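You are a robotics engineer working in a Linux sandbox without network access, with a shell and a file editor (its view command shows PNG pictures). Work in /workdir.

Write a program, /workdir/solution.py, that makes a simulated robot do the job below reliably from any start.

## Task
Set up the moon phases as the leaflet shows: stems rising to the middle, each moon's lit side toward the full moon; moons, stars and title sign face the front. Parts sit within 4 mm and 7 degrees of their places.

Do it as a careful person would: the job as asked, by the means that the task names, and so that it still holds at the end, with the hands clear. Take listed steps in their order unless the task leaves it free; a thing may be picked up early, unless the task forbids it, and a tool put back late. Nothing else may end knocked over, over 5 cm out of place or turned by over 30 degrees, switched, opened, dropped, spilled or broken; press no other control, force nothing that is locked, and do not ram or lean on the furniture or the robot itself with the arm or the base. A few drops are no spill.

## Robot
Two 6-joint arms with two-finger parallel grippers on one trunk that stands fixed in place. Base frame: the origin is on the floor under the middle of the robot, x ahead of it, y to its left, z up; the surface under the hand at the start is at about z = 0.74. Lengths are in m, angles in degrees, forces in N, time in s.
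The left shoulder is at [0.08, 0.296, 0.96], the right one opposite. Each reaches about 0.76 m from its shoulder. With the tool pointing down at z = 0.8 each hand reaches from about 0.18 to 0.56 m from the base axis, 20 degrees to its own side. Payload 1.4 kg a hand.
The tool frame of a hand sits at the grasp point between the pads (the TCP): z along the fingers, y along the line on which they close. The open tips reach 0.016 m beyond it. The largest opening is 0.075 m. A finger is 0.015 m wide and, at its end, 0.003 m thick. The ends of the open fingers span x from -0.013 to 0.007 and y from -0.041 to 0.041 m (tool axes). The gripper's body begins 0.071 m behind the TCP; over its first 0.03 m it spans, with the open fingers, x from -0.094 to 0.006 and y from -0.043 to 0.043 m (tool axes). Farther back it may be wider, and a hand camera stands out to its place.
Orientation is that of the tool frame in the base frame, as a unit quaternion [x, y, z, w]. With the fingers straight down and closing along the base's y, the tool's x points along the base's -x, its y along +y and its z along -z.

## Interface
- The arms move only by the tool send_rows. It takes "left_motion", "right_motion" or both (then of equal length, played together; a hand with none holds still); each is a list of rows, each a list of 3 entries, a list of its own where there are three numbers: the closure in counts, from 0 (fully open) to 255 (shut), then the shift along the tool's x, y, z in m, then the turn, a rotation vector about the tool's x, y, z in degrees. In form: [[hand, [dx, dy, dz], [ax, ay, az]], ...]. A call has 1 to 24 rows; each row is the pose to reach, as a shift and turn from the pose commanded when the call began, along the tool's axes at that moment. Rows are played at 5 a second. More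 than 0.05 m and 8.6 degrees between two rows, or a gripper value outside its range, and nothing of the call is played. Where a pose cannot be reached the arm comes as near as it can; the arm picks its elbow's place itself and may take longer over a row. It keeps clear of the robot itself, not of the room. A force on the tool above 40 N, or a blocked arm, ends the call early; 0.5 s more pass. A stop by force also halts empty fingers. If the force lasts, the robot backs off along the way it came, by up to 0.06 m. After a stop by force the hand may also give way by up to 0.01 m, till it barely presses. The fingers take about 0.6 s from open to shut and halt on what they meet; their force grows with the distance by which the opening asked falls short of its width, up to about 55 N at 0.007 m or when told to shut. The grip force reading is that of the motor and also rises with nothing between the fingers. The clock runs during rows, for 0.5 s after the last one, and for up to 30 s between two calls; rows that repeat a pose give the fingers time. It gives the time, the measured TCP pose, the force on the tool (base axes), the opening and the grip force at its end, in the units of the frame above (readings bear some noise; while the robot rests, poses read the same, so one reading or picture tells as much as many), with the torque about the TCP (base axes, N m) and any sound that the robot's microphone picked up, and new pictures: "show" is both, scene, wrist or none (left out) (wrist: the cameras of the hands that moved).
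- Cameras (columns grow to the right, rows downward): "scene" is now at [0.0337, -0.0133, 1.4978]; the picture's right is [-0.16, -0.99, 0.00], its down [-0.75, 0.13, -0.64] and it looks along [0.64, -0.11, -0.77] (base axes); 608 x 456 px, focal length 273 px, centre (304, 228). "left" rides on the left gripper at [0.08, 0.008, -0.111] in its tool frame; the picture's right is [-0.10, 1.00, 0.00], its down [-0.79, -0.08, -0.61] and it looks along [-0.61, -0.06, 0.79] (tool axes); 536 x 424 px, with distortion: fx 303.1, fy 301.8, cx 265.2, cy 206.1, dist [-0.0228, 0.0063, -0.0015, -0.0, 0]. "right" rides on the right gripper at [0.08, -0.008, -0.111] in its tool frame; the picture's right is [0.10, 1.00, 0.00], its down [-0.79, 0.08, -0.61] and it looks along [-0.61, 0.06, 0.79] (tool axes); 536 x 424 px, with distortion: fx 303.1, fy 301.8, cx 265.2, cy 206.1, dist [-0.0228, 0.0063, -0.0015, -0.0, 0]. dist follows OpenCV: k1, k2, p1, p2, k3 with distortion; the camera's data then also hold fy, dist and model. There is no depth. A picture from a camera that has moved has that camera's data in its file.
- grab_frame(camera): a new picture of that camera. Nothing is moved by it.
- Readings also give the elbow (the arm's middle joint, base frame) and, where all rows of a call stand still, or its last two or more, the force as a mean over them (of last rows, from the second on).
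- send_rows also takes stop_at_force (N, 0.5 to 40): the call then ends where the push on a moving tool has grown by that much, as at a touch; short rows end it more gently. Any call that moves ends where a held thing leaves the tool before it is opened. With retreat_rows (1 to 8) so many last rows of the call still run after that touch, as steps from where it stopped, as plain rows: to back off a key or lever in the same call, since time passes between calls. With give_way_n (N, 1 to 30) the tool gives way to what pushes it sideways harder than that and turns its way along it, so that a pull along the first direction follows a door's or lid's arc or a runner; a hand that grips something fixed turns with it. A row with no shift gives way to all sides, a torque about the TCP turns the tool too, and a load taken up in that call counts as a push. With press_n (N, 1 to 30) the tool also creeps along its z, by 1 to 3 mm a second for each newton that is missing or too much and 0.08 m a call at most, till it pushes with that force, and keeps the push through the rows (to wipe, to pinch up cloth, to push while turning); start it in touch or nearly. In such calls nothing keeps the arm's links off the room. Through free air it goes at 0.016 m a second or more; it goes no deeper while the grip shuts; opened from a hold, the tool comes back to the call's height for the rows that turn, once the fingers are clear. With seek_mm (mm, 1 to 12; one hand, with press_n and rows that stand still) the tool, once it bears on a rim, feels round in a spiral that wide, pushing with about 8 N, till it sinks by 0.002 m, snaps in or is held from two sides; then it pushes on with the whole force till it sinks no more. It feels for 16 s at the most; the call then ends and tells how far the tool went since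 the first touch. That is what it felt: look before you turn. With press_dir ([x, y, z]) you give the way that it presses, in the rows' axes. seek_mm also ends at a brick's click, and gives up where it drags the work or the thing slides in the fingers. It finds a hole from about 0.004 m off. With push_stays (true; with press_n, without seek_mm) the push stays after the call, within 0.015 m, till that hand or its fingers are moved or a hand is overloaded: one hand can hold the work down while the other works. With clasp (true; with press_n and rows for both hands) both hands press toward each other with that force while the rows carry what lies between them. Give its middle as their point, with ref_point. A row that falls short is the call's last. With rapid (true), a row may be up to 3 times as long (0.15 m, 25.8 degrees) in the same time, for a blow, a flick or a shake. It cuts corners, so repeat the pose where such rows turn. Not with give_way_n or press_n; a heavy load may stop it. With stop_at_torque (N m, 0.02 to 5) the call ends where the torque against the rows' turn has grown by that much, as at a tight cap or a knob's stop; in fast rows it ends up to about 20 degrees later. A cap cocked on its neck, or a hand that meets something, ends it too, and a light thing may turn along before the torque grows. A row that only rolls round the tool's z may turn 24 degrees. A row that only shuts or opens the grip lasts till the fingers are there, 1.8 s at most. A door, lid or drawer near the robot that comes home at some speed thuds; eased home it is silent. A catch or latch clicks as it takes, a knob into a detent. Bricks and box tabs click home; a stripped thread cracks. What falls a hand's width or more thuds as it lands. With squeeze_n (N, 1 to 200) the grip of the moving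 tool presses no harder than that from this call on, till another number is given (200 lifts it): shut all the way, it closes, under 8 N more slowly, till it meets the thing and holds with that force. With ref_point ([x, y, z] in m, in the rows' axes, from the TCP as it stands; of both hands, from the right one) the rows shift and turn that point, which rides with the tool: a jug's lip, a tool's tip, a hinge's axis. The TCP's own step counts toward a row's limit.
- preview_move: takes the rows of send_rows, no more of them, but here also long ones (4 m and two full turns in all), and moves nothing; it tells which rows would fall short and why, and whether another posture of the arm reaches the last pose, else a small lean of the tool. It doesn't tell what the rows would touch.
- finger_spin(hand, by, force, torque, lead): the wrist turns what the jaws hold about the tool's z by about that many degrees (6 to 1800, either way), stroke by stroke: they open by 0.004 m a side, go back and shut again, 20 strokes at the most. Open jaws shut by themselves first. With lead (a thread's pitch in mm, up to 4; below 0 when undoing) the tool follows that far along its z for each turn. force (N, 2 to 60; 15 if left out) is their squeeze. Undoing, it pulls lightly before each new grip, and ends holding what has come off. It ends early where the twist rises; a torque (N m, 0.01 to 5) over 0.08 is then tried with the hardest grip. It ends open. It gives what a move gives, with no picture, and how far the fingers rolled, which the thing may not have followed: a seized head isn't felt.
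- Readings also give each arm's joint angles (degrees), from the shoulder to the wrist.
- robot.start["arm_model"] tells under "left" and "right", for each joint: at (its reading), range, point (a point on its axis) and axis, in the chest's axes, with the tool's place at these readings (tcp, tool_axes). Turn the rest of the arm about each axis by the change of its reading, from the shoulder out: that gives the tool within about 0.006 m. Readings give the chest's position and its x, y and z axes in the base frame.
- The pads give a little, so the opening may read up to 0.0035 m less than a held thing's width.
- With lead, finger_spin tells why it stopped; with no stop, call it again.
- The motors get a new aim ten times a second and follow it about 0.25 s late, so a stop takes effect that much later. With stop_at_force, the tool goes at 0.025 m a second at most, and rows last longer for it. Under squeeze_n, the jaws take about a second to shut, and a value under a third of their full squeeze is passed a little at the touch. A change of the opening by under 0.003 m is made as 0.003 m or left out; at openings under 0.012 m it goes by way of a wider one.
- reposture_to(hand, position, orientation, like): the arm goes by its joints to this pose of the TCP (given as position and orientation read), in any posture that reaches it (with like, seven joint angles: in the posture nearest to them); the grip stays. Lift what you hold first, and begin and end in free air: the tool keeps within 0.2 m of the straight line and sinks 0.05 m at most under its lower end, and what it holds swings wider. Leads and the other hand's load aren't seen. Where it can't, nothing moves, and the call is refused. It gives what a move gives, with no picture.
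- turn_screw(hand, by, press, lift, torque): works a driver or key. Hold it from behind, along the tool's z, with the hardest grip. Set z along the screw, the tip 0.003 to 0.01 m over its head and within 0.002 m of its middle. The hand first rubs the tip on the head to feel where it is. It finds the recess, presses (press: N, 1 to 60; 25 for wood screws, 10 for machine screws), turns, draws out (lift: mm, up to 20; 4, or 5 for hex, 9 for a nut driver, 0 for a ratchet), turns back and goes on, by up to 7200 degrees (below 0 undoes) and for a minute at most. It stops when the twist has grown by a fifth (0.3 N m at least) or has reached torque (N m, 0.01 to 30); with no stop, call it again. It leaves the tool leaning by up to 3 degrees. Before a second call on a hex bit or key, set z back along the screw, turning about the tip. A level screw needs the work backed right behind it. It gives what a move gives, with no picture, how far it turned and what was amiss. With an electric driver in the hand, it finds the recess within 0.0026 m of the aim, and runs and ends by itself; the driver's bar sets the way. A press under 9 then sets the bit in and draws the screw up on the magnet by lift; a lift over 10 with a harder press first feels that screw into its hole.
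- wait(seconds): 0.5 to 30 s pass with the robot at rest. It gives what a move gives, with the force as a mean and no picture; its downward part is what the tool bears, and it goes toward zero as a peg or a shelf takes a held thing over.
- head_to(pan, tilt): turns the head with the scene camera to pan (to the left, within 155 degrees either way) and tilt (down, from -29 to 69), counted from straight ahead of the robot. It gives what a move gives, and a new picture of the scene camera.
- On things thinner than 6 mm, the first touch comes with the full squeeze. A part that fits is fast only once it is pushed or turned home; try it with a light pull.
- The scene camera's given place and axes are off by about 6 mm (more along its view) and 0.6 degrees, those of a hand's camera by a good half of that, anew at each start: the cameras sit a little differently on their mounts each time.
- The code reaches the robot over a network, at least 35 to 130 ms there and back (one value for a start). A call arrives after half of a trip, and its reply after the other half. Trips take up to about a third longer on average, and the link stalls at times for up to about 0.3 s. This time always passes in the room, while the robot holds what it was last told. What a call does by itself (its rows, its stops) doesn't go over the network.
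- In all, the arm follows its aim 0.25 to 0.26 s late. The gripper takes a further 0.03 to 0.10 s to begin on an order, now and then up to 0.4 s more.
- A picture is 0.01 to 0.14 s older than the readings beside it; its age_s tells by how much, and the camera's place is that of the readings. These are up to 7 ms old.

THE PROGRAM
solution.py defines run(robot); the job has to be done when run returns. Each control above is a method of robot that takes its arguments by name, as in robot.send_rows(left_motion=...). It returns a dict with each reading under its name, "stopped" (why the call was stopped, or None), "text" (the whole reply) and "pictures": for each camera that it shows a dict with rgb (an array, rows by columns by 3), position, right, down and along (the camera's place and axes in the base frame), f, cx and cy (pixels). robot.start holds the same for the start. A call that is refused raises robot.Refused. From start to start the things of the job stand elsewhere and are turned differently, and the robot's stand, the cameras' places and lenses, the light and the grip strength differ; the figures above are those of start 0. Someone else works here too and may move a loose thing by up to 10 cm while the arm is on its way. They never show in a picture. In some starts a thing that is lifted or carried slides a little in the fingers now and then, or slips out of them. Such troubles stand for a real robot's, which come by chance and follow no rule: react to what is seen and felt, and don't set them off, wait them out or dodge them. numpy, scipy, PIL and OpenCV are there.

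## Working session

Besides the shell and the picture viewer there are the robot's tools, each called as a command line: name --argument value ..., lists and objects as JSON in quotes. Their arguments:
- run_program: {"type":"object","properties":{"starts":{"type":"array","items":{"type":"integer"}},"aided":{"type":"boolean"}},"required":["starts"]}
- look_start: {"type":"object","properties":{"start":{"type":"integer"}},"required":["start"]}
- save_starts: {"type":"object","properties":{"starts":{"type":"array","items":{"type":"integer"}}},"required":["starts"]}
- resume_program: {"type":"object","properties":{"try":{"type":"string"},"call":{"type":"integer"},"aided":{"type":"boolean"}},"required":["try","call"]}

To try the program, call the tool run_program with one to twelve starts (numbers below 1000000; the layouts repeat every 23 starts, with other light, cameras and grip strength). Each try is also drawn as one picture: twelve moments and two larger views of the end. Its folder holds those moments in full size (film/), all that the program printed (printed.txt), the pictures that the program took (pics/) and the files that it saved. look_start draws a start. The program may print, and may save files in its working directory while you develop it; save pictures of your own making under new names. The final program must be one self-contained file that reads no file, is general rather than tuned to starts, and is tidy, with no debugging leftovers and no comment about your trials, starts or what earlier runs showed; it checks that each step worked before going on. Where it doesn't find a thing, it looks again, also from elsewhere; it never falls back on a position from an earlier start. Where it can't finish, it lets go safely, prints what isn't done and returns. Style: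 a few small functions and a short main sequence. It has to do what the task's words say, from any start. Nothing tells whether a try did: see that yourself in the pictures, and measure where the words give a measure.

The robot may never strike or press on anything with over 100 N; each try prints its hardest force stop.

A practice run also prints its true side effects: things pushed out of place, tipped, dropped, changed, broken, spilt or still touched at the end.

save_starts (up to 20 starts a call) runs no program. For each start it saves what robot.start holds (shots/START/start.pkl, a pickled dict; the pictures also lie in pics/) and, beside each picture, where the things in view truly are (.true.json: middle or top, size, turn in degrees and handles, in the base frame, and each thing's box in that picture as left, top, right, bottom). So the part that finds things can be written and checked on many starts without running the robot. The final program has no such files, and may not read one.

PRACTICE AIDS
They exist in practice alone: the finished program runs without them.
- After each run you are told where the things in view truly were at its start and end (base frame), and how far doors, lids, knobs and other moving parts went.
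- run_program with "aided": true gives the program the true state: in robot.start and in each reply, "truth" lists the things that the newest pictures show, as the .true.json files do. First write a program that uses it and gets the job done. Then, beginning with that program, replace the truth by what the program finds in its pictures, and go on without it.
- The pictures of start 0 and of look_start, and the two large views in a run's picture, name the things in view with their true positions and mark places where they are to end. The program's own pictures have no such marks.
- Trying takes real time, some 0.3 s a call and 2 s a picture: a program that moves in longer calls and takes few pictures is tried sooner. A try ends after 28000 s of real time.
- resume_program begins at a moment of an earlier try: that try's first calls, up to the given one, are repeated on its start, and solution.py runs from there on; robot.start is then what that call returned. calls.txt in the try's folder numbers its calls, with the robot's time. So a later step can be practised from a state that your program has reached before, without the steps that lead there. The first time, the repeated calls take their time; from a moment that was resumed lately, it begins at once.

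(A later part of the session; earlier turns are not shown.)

View /workdir/v/a.png

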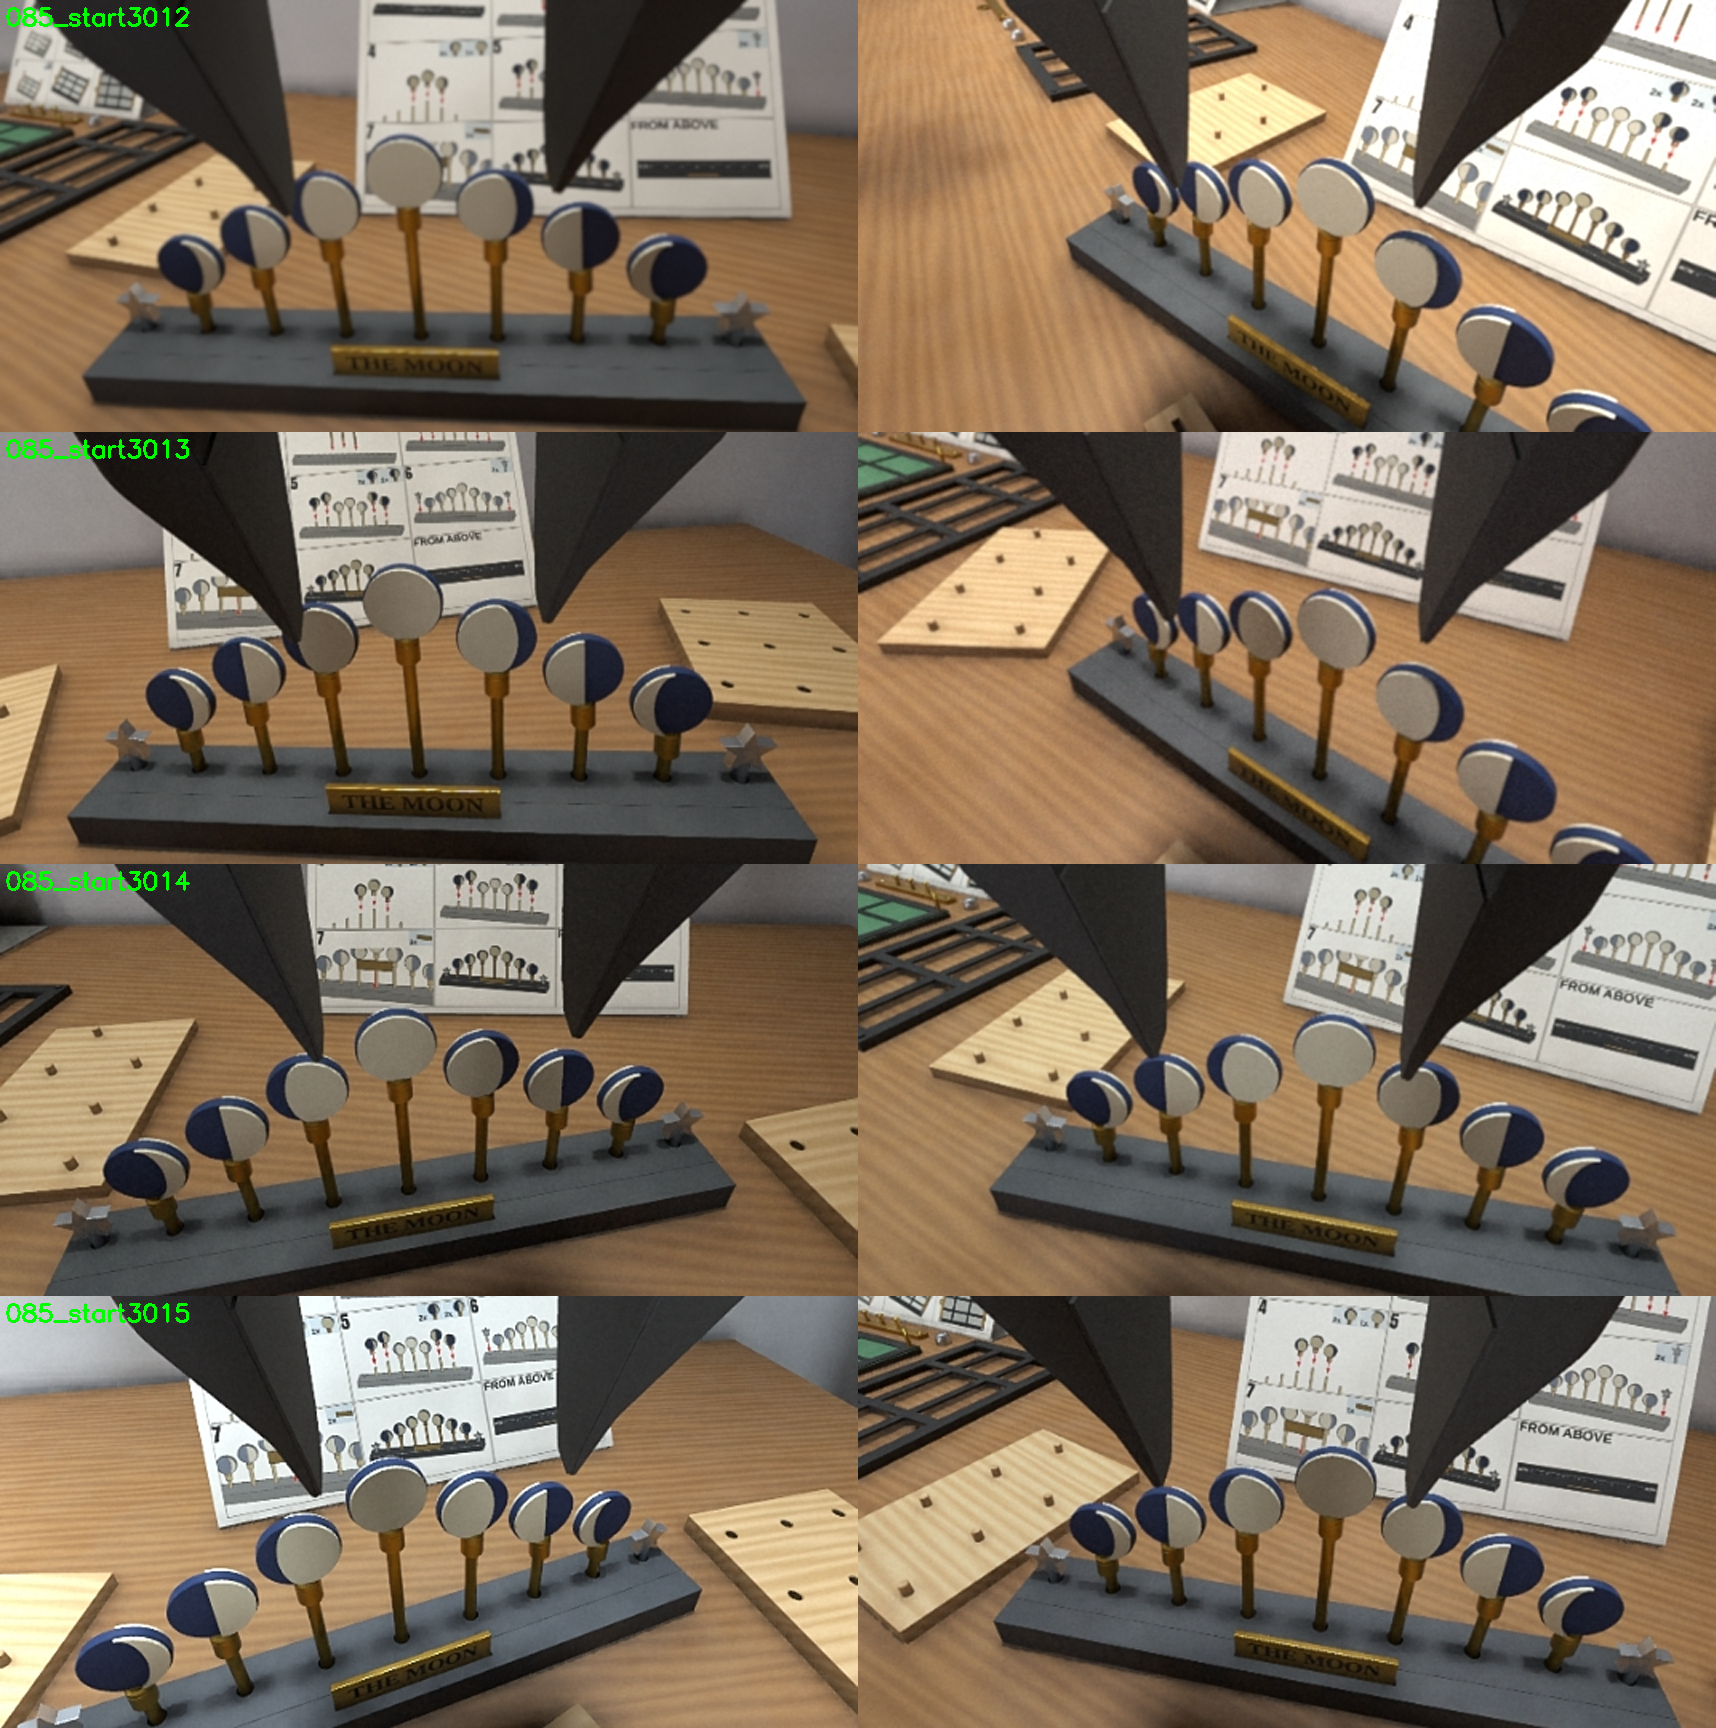

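View /workdir/v/b.png

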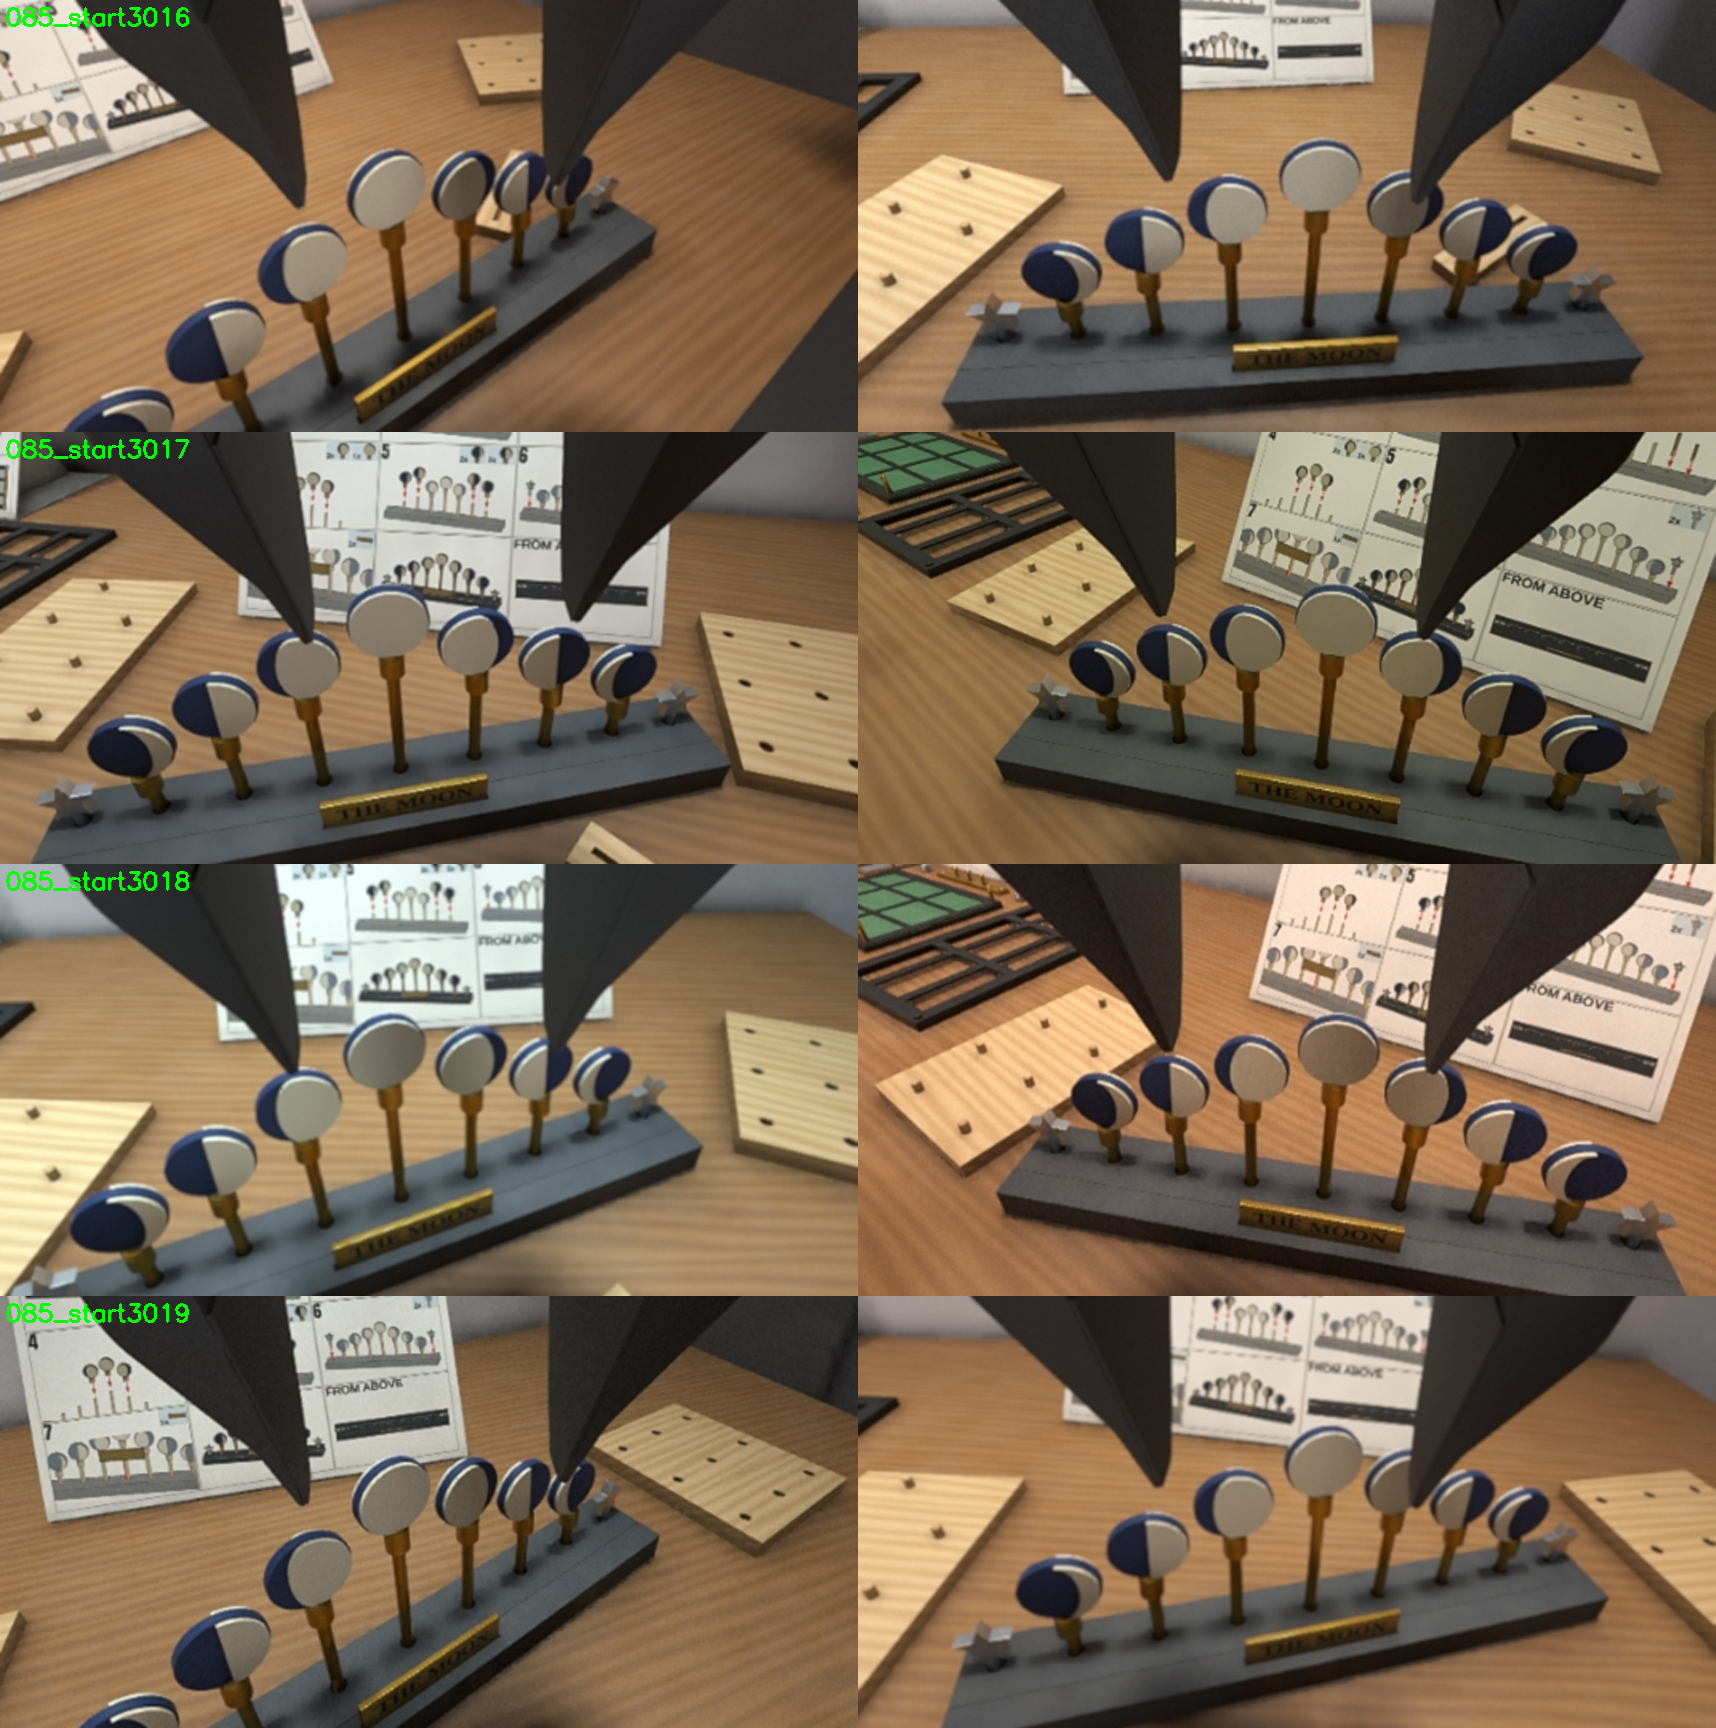

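View /workdir/v/c.png

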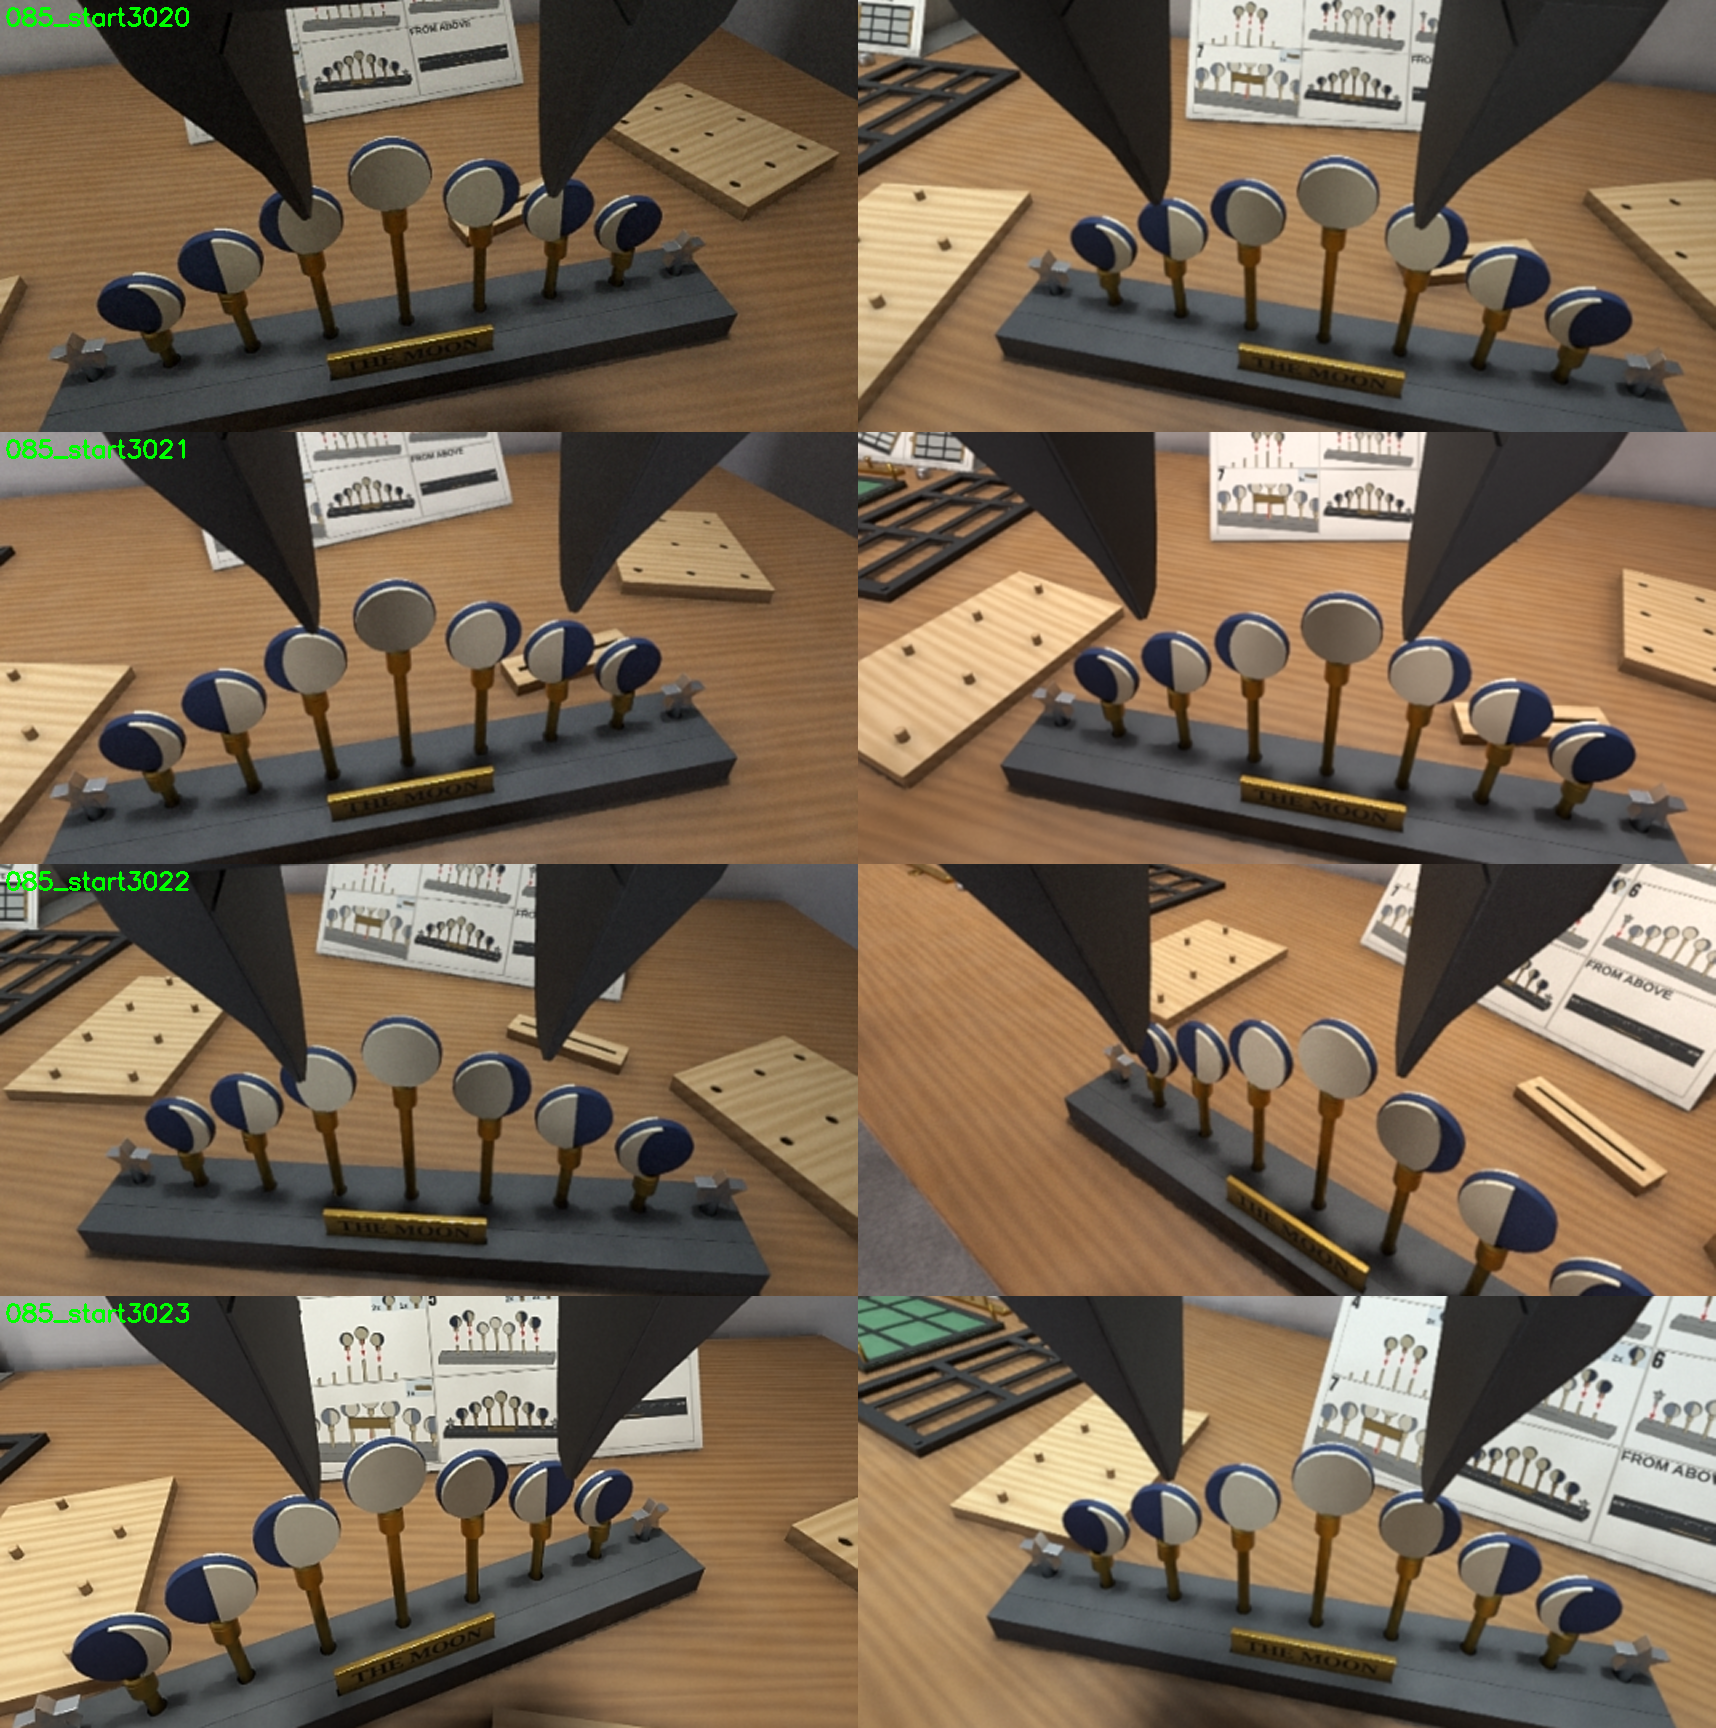

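```bash
cd /workdir && for d in runs/085*; do echo "$d: $(ls $d/pics | grep 'scene.png' | sed 's/_scene.png//' | tr '\n' ' ')"; done; head -5 runs/085_start3012/calls.txt; ls runs/085_start3012/film; cat dev/sol_truth.py
```

```text
runs/085_start3012: 000 005 031 065 066 1058 
runs/085_start3013: 000 005 031 064 065 1182 1221 
runs/085_start3014: 000 005 031 063 064 
runs/085_start3015: 000 006 032 067 068 
runs/085_start3016: 000 006 032 081 082 900 901 
runs/085_start3017: 000 006 032 066 067 
runs/085_start3018: 000 005 031 065 066 
runs/085_start3019: 000 006 032 061 062 
runs/085_start3020: 000 006 031 066 067 767 
runs/085_start3021: 000 006 031 071 103 104 148 632 633 
runs/085_start3022: 000 005 031 064 065 
runs/085_start3023: 000 005 031 061 062 
1 0.4 s preview_move
2 2.6 s send_rows
3 2.7 s preview_move
4 4.9 s send_rows
5 6.1 s head_to
00_0s.png
01_47s.png
02_93s.png
03_154s.png
04_245s.png
05_379s.png
06_614s.png
07_759s.png
08_939s.png
09_1155s.png
10_1422s.png
11_1708s.png
import numpy as np
def run(robot):
    seen={}; counts=[]
    def add(o):
        counts.append(len(o.get('truth',[])))
        for t in o.get('truth',[]): seen.setdefault((t['name'],tuple(np.round(t['centre'],2))),t)
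    for cam in ('right','left','scene'): add(robot.grab_frame(camera=cam))
    robot.send_rows(right_motion=[[0,[0,0,-0.03],[0,0,0]]])
    for ay in (8,8,8,8,-32,-8,-8,-8,-8):
        n=int(abs(ay)/8); robot.send_rows(right_motion=[[0,[0,0,0],[0,ay*(k+1)/n,0]] for k in range(n)]); add(robot.grab_frame(camera='right'))
        if any('sign' in k[0] for k in seen): break
    print(counts)
    st=[t for t in seen.values() if t['name']=='slate stand'][0]; a=np.radians(st['yaw']); R=np.array([[np.cos(a),np.sin(a),0],[-np.sin(a),np.cos(a),0],[0,0,1]])
    for t in seen.values():
        if any(k in t['name'] for k in ('sign','star')) or t.get('tilt',0)>4:
            print(t['name'],(R@(np.array(t['centre'])-st['centre'])*1000).round(1),'yaw',round(t['yaw']-st['yaw'],1),'tilt',t['tilt'])
```

View /workdir/runs/085_start3012/film.png

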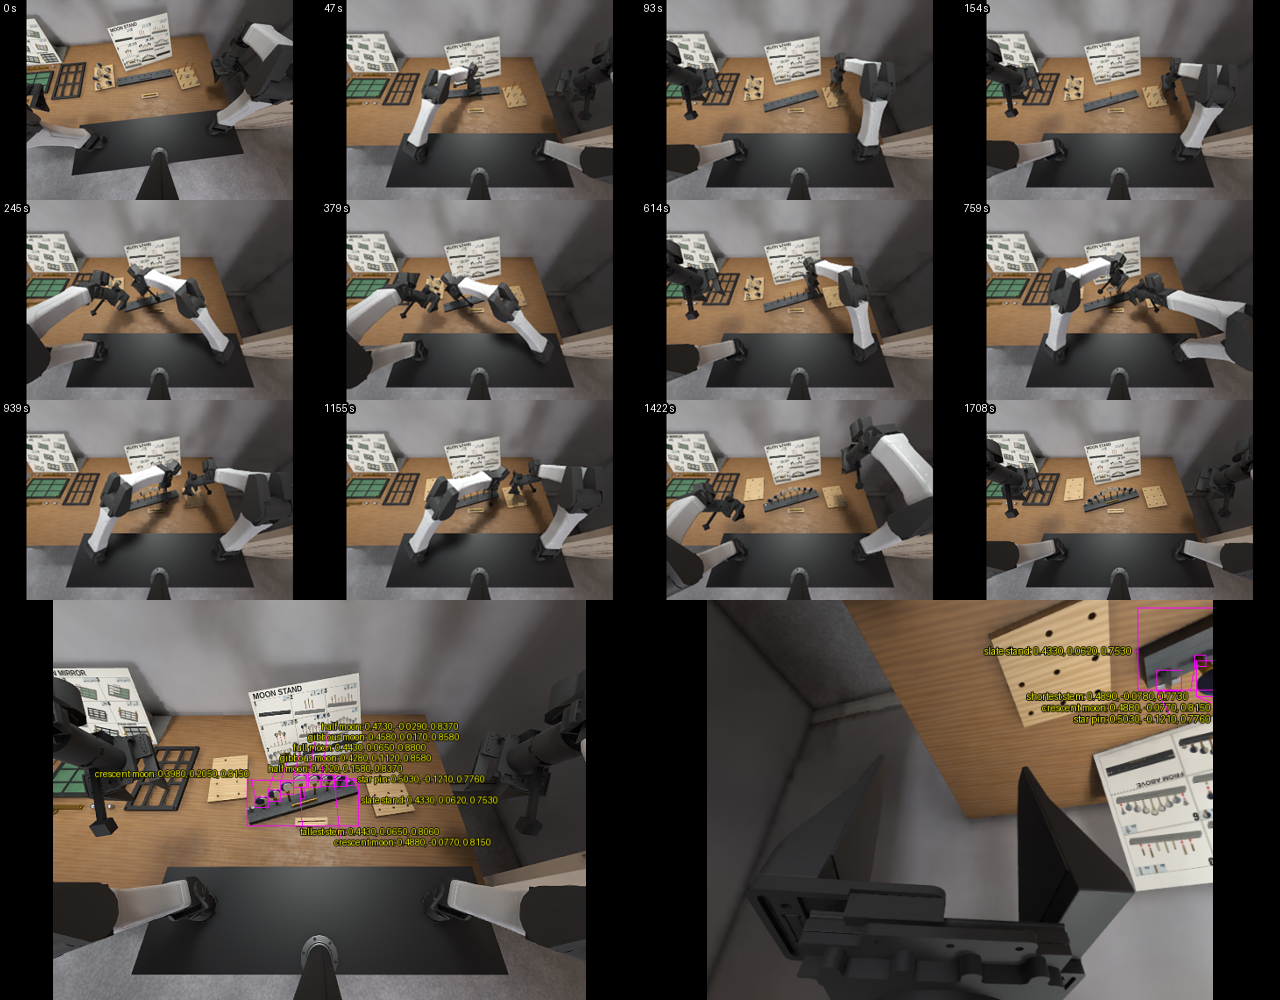

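```bash
cd /workdir && cat > dev/around.py <<'E'
import sys,glob,os,cv2,numpy as np
num=lambda f:int(os.path.basename(f).split('_')[0])
rows=[]
for spec in sys.argv[2:]:
    st,call,nb,na=spec.split(':'); call,nb,na=int(call),int(nb),int(na)
    fs=sorted([f for f in glob.glob(f'/workdir/runs/{st[:3]}_start{st[4:]}/pics/*t.png')],key=num)
    sel=[f for f in fs if num(f)<call][-nb:]+[f for f in fs if num(f)>call][:na]
    ims=[]
    for f in sel:
        im=cv2.resize(cv2.rotate(cv2.imread(f),cv2.ROTATE_180),None,fx=.8,fy=.8,interpolation=cv2.INTER_AREA)
        cv2.putText(im,st[4:]+' '+os.path.basename(f)[:-4],(5,20),0,0.6,(0,255,0),2); ims.append(im)
    while len(ims)%4: ims.append(np.zeros_like(ims[0]))
    rows+= [np.hstack(ims[i:i+4]) for i in range(0,len(ims),4)]
cv2.imwrite('/workdir/v/'+sys.argv[1]+'.png',np.vstack(rows))
E
python dev/around.py a 085_3012:1058:6:2 085_3013:1182:4:0 085_3013:1221:4:0; python dev/around.py b 085_3016:900:6:2 085_3021:632:6:2; python dev/around.py c 085_3020:767:6:2 085_3021:148:6:2; sed -n 1030,1062p runs/085_start3012/calls.txt | tr '\n' ';'
```

```text
1030 1400.7 s send_rows;1031 1400.8 s grab_frame;1032 1401.5 s grab_frame;1033 1403.3 s send_rows;1034 1404.3 s send_rows;1035 1405.3 s send_rows;1036 1406.2 s send_rows;1037 1407.2 s send_rows;1038 1408.2 s send_rows;1039 1408.3 s grab_frame;1040 1409.0 s grab_frame;1041 1411.5 s send_rows;1042 1413.5 s send_rows;1043 1413.6 s grab_frame;1044 1414.4 s grab_frame;1045 1416.5 s preview_move;1046 1416.7 s preview_move;1047 1416.8 s preview_move;1048 1417.1 s preview_move;1049 1417.2 s preview_move;1050 1421.8 s send_rows;1051 1424.8 s send_rows;1052 1425.0 s preview_move;1053 1428.8 s send_rows;1054 1428.9 s grab_frame;1055 1431.3 s send_rows;1056 1431.4 s grab_frame;1057 1433.5 s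 send_rows;1058 1433.6 s grab_frame;1059 1435.7 s send_rows;1060 1435.8 s grab_frame;1061 1440.9 s send_rows;1062 1441.0 s grab_frame;
```

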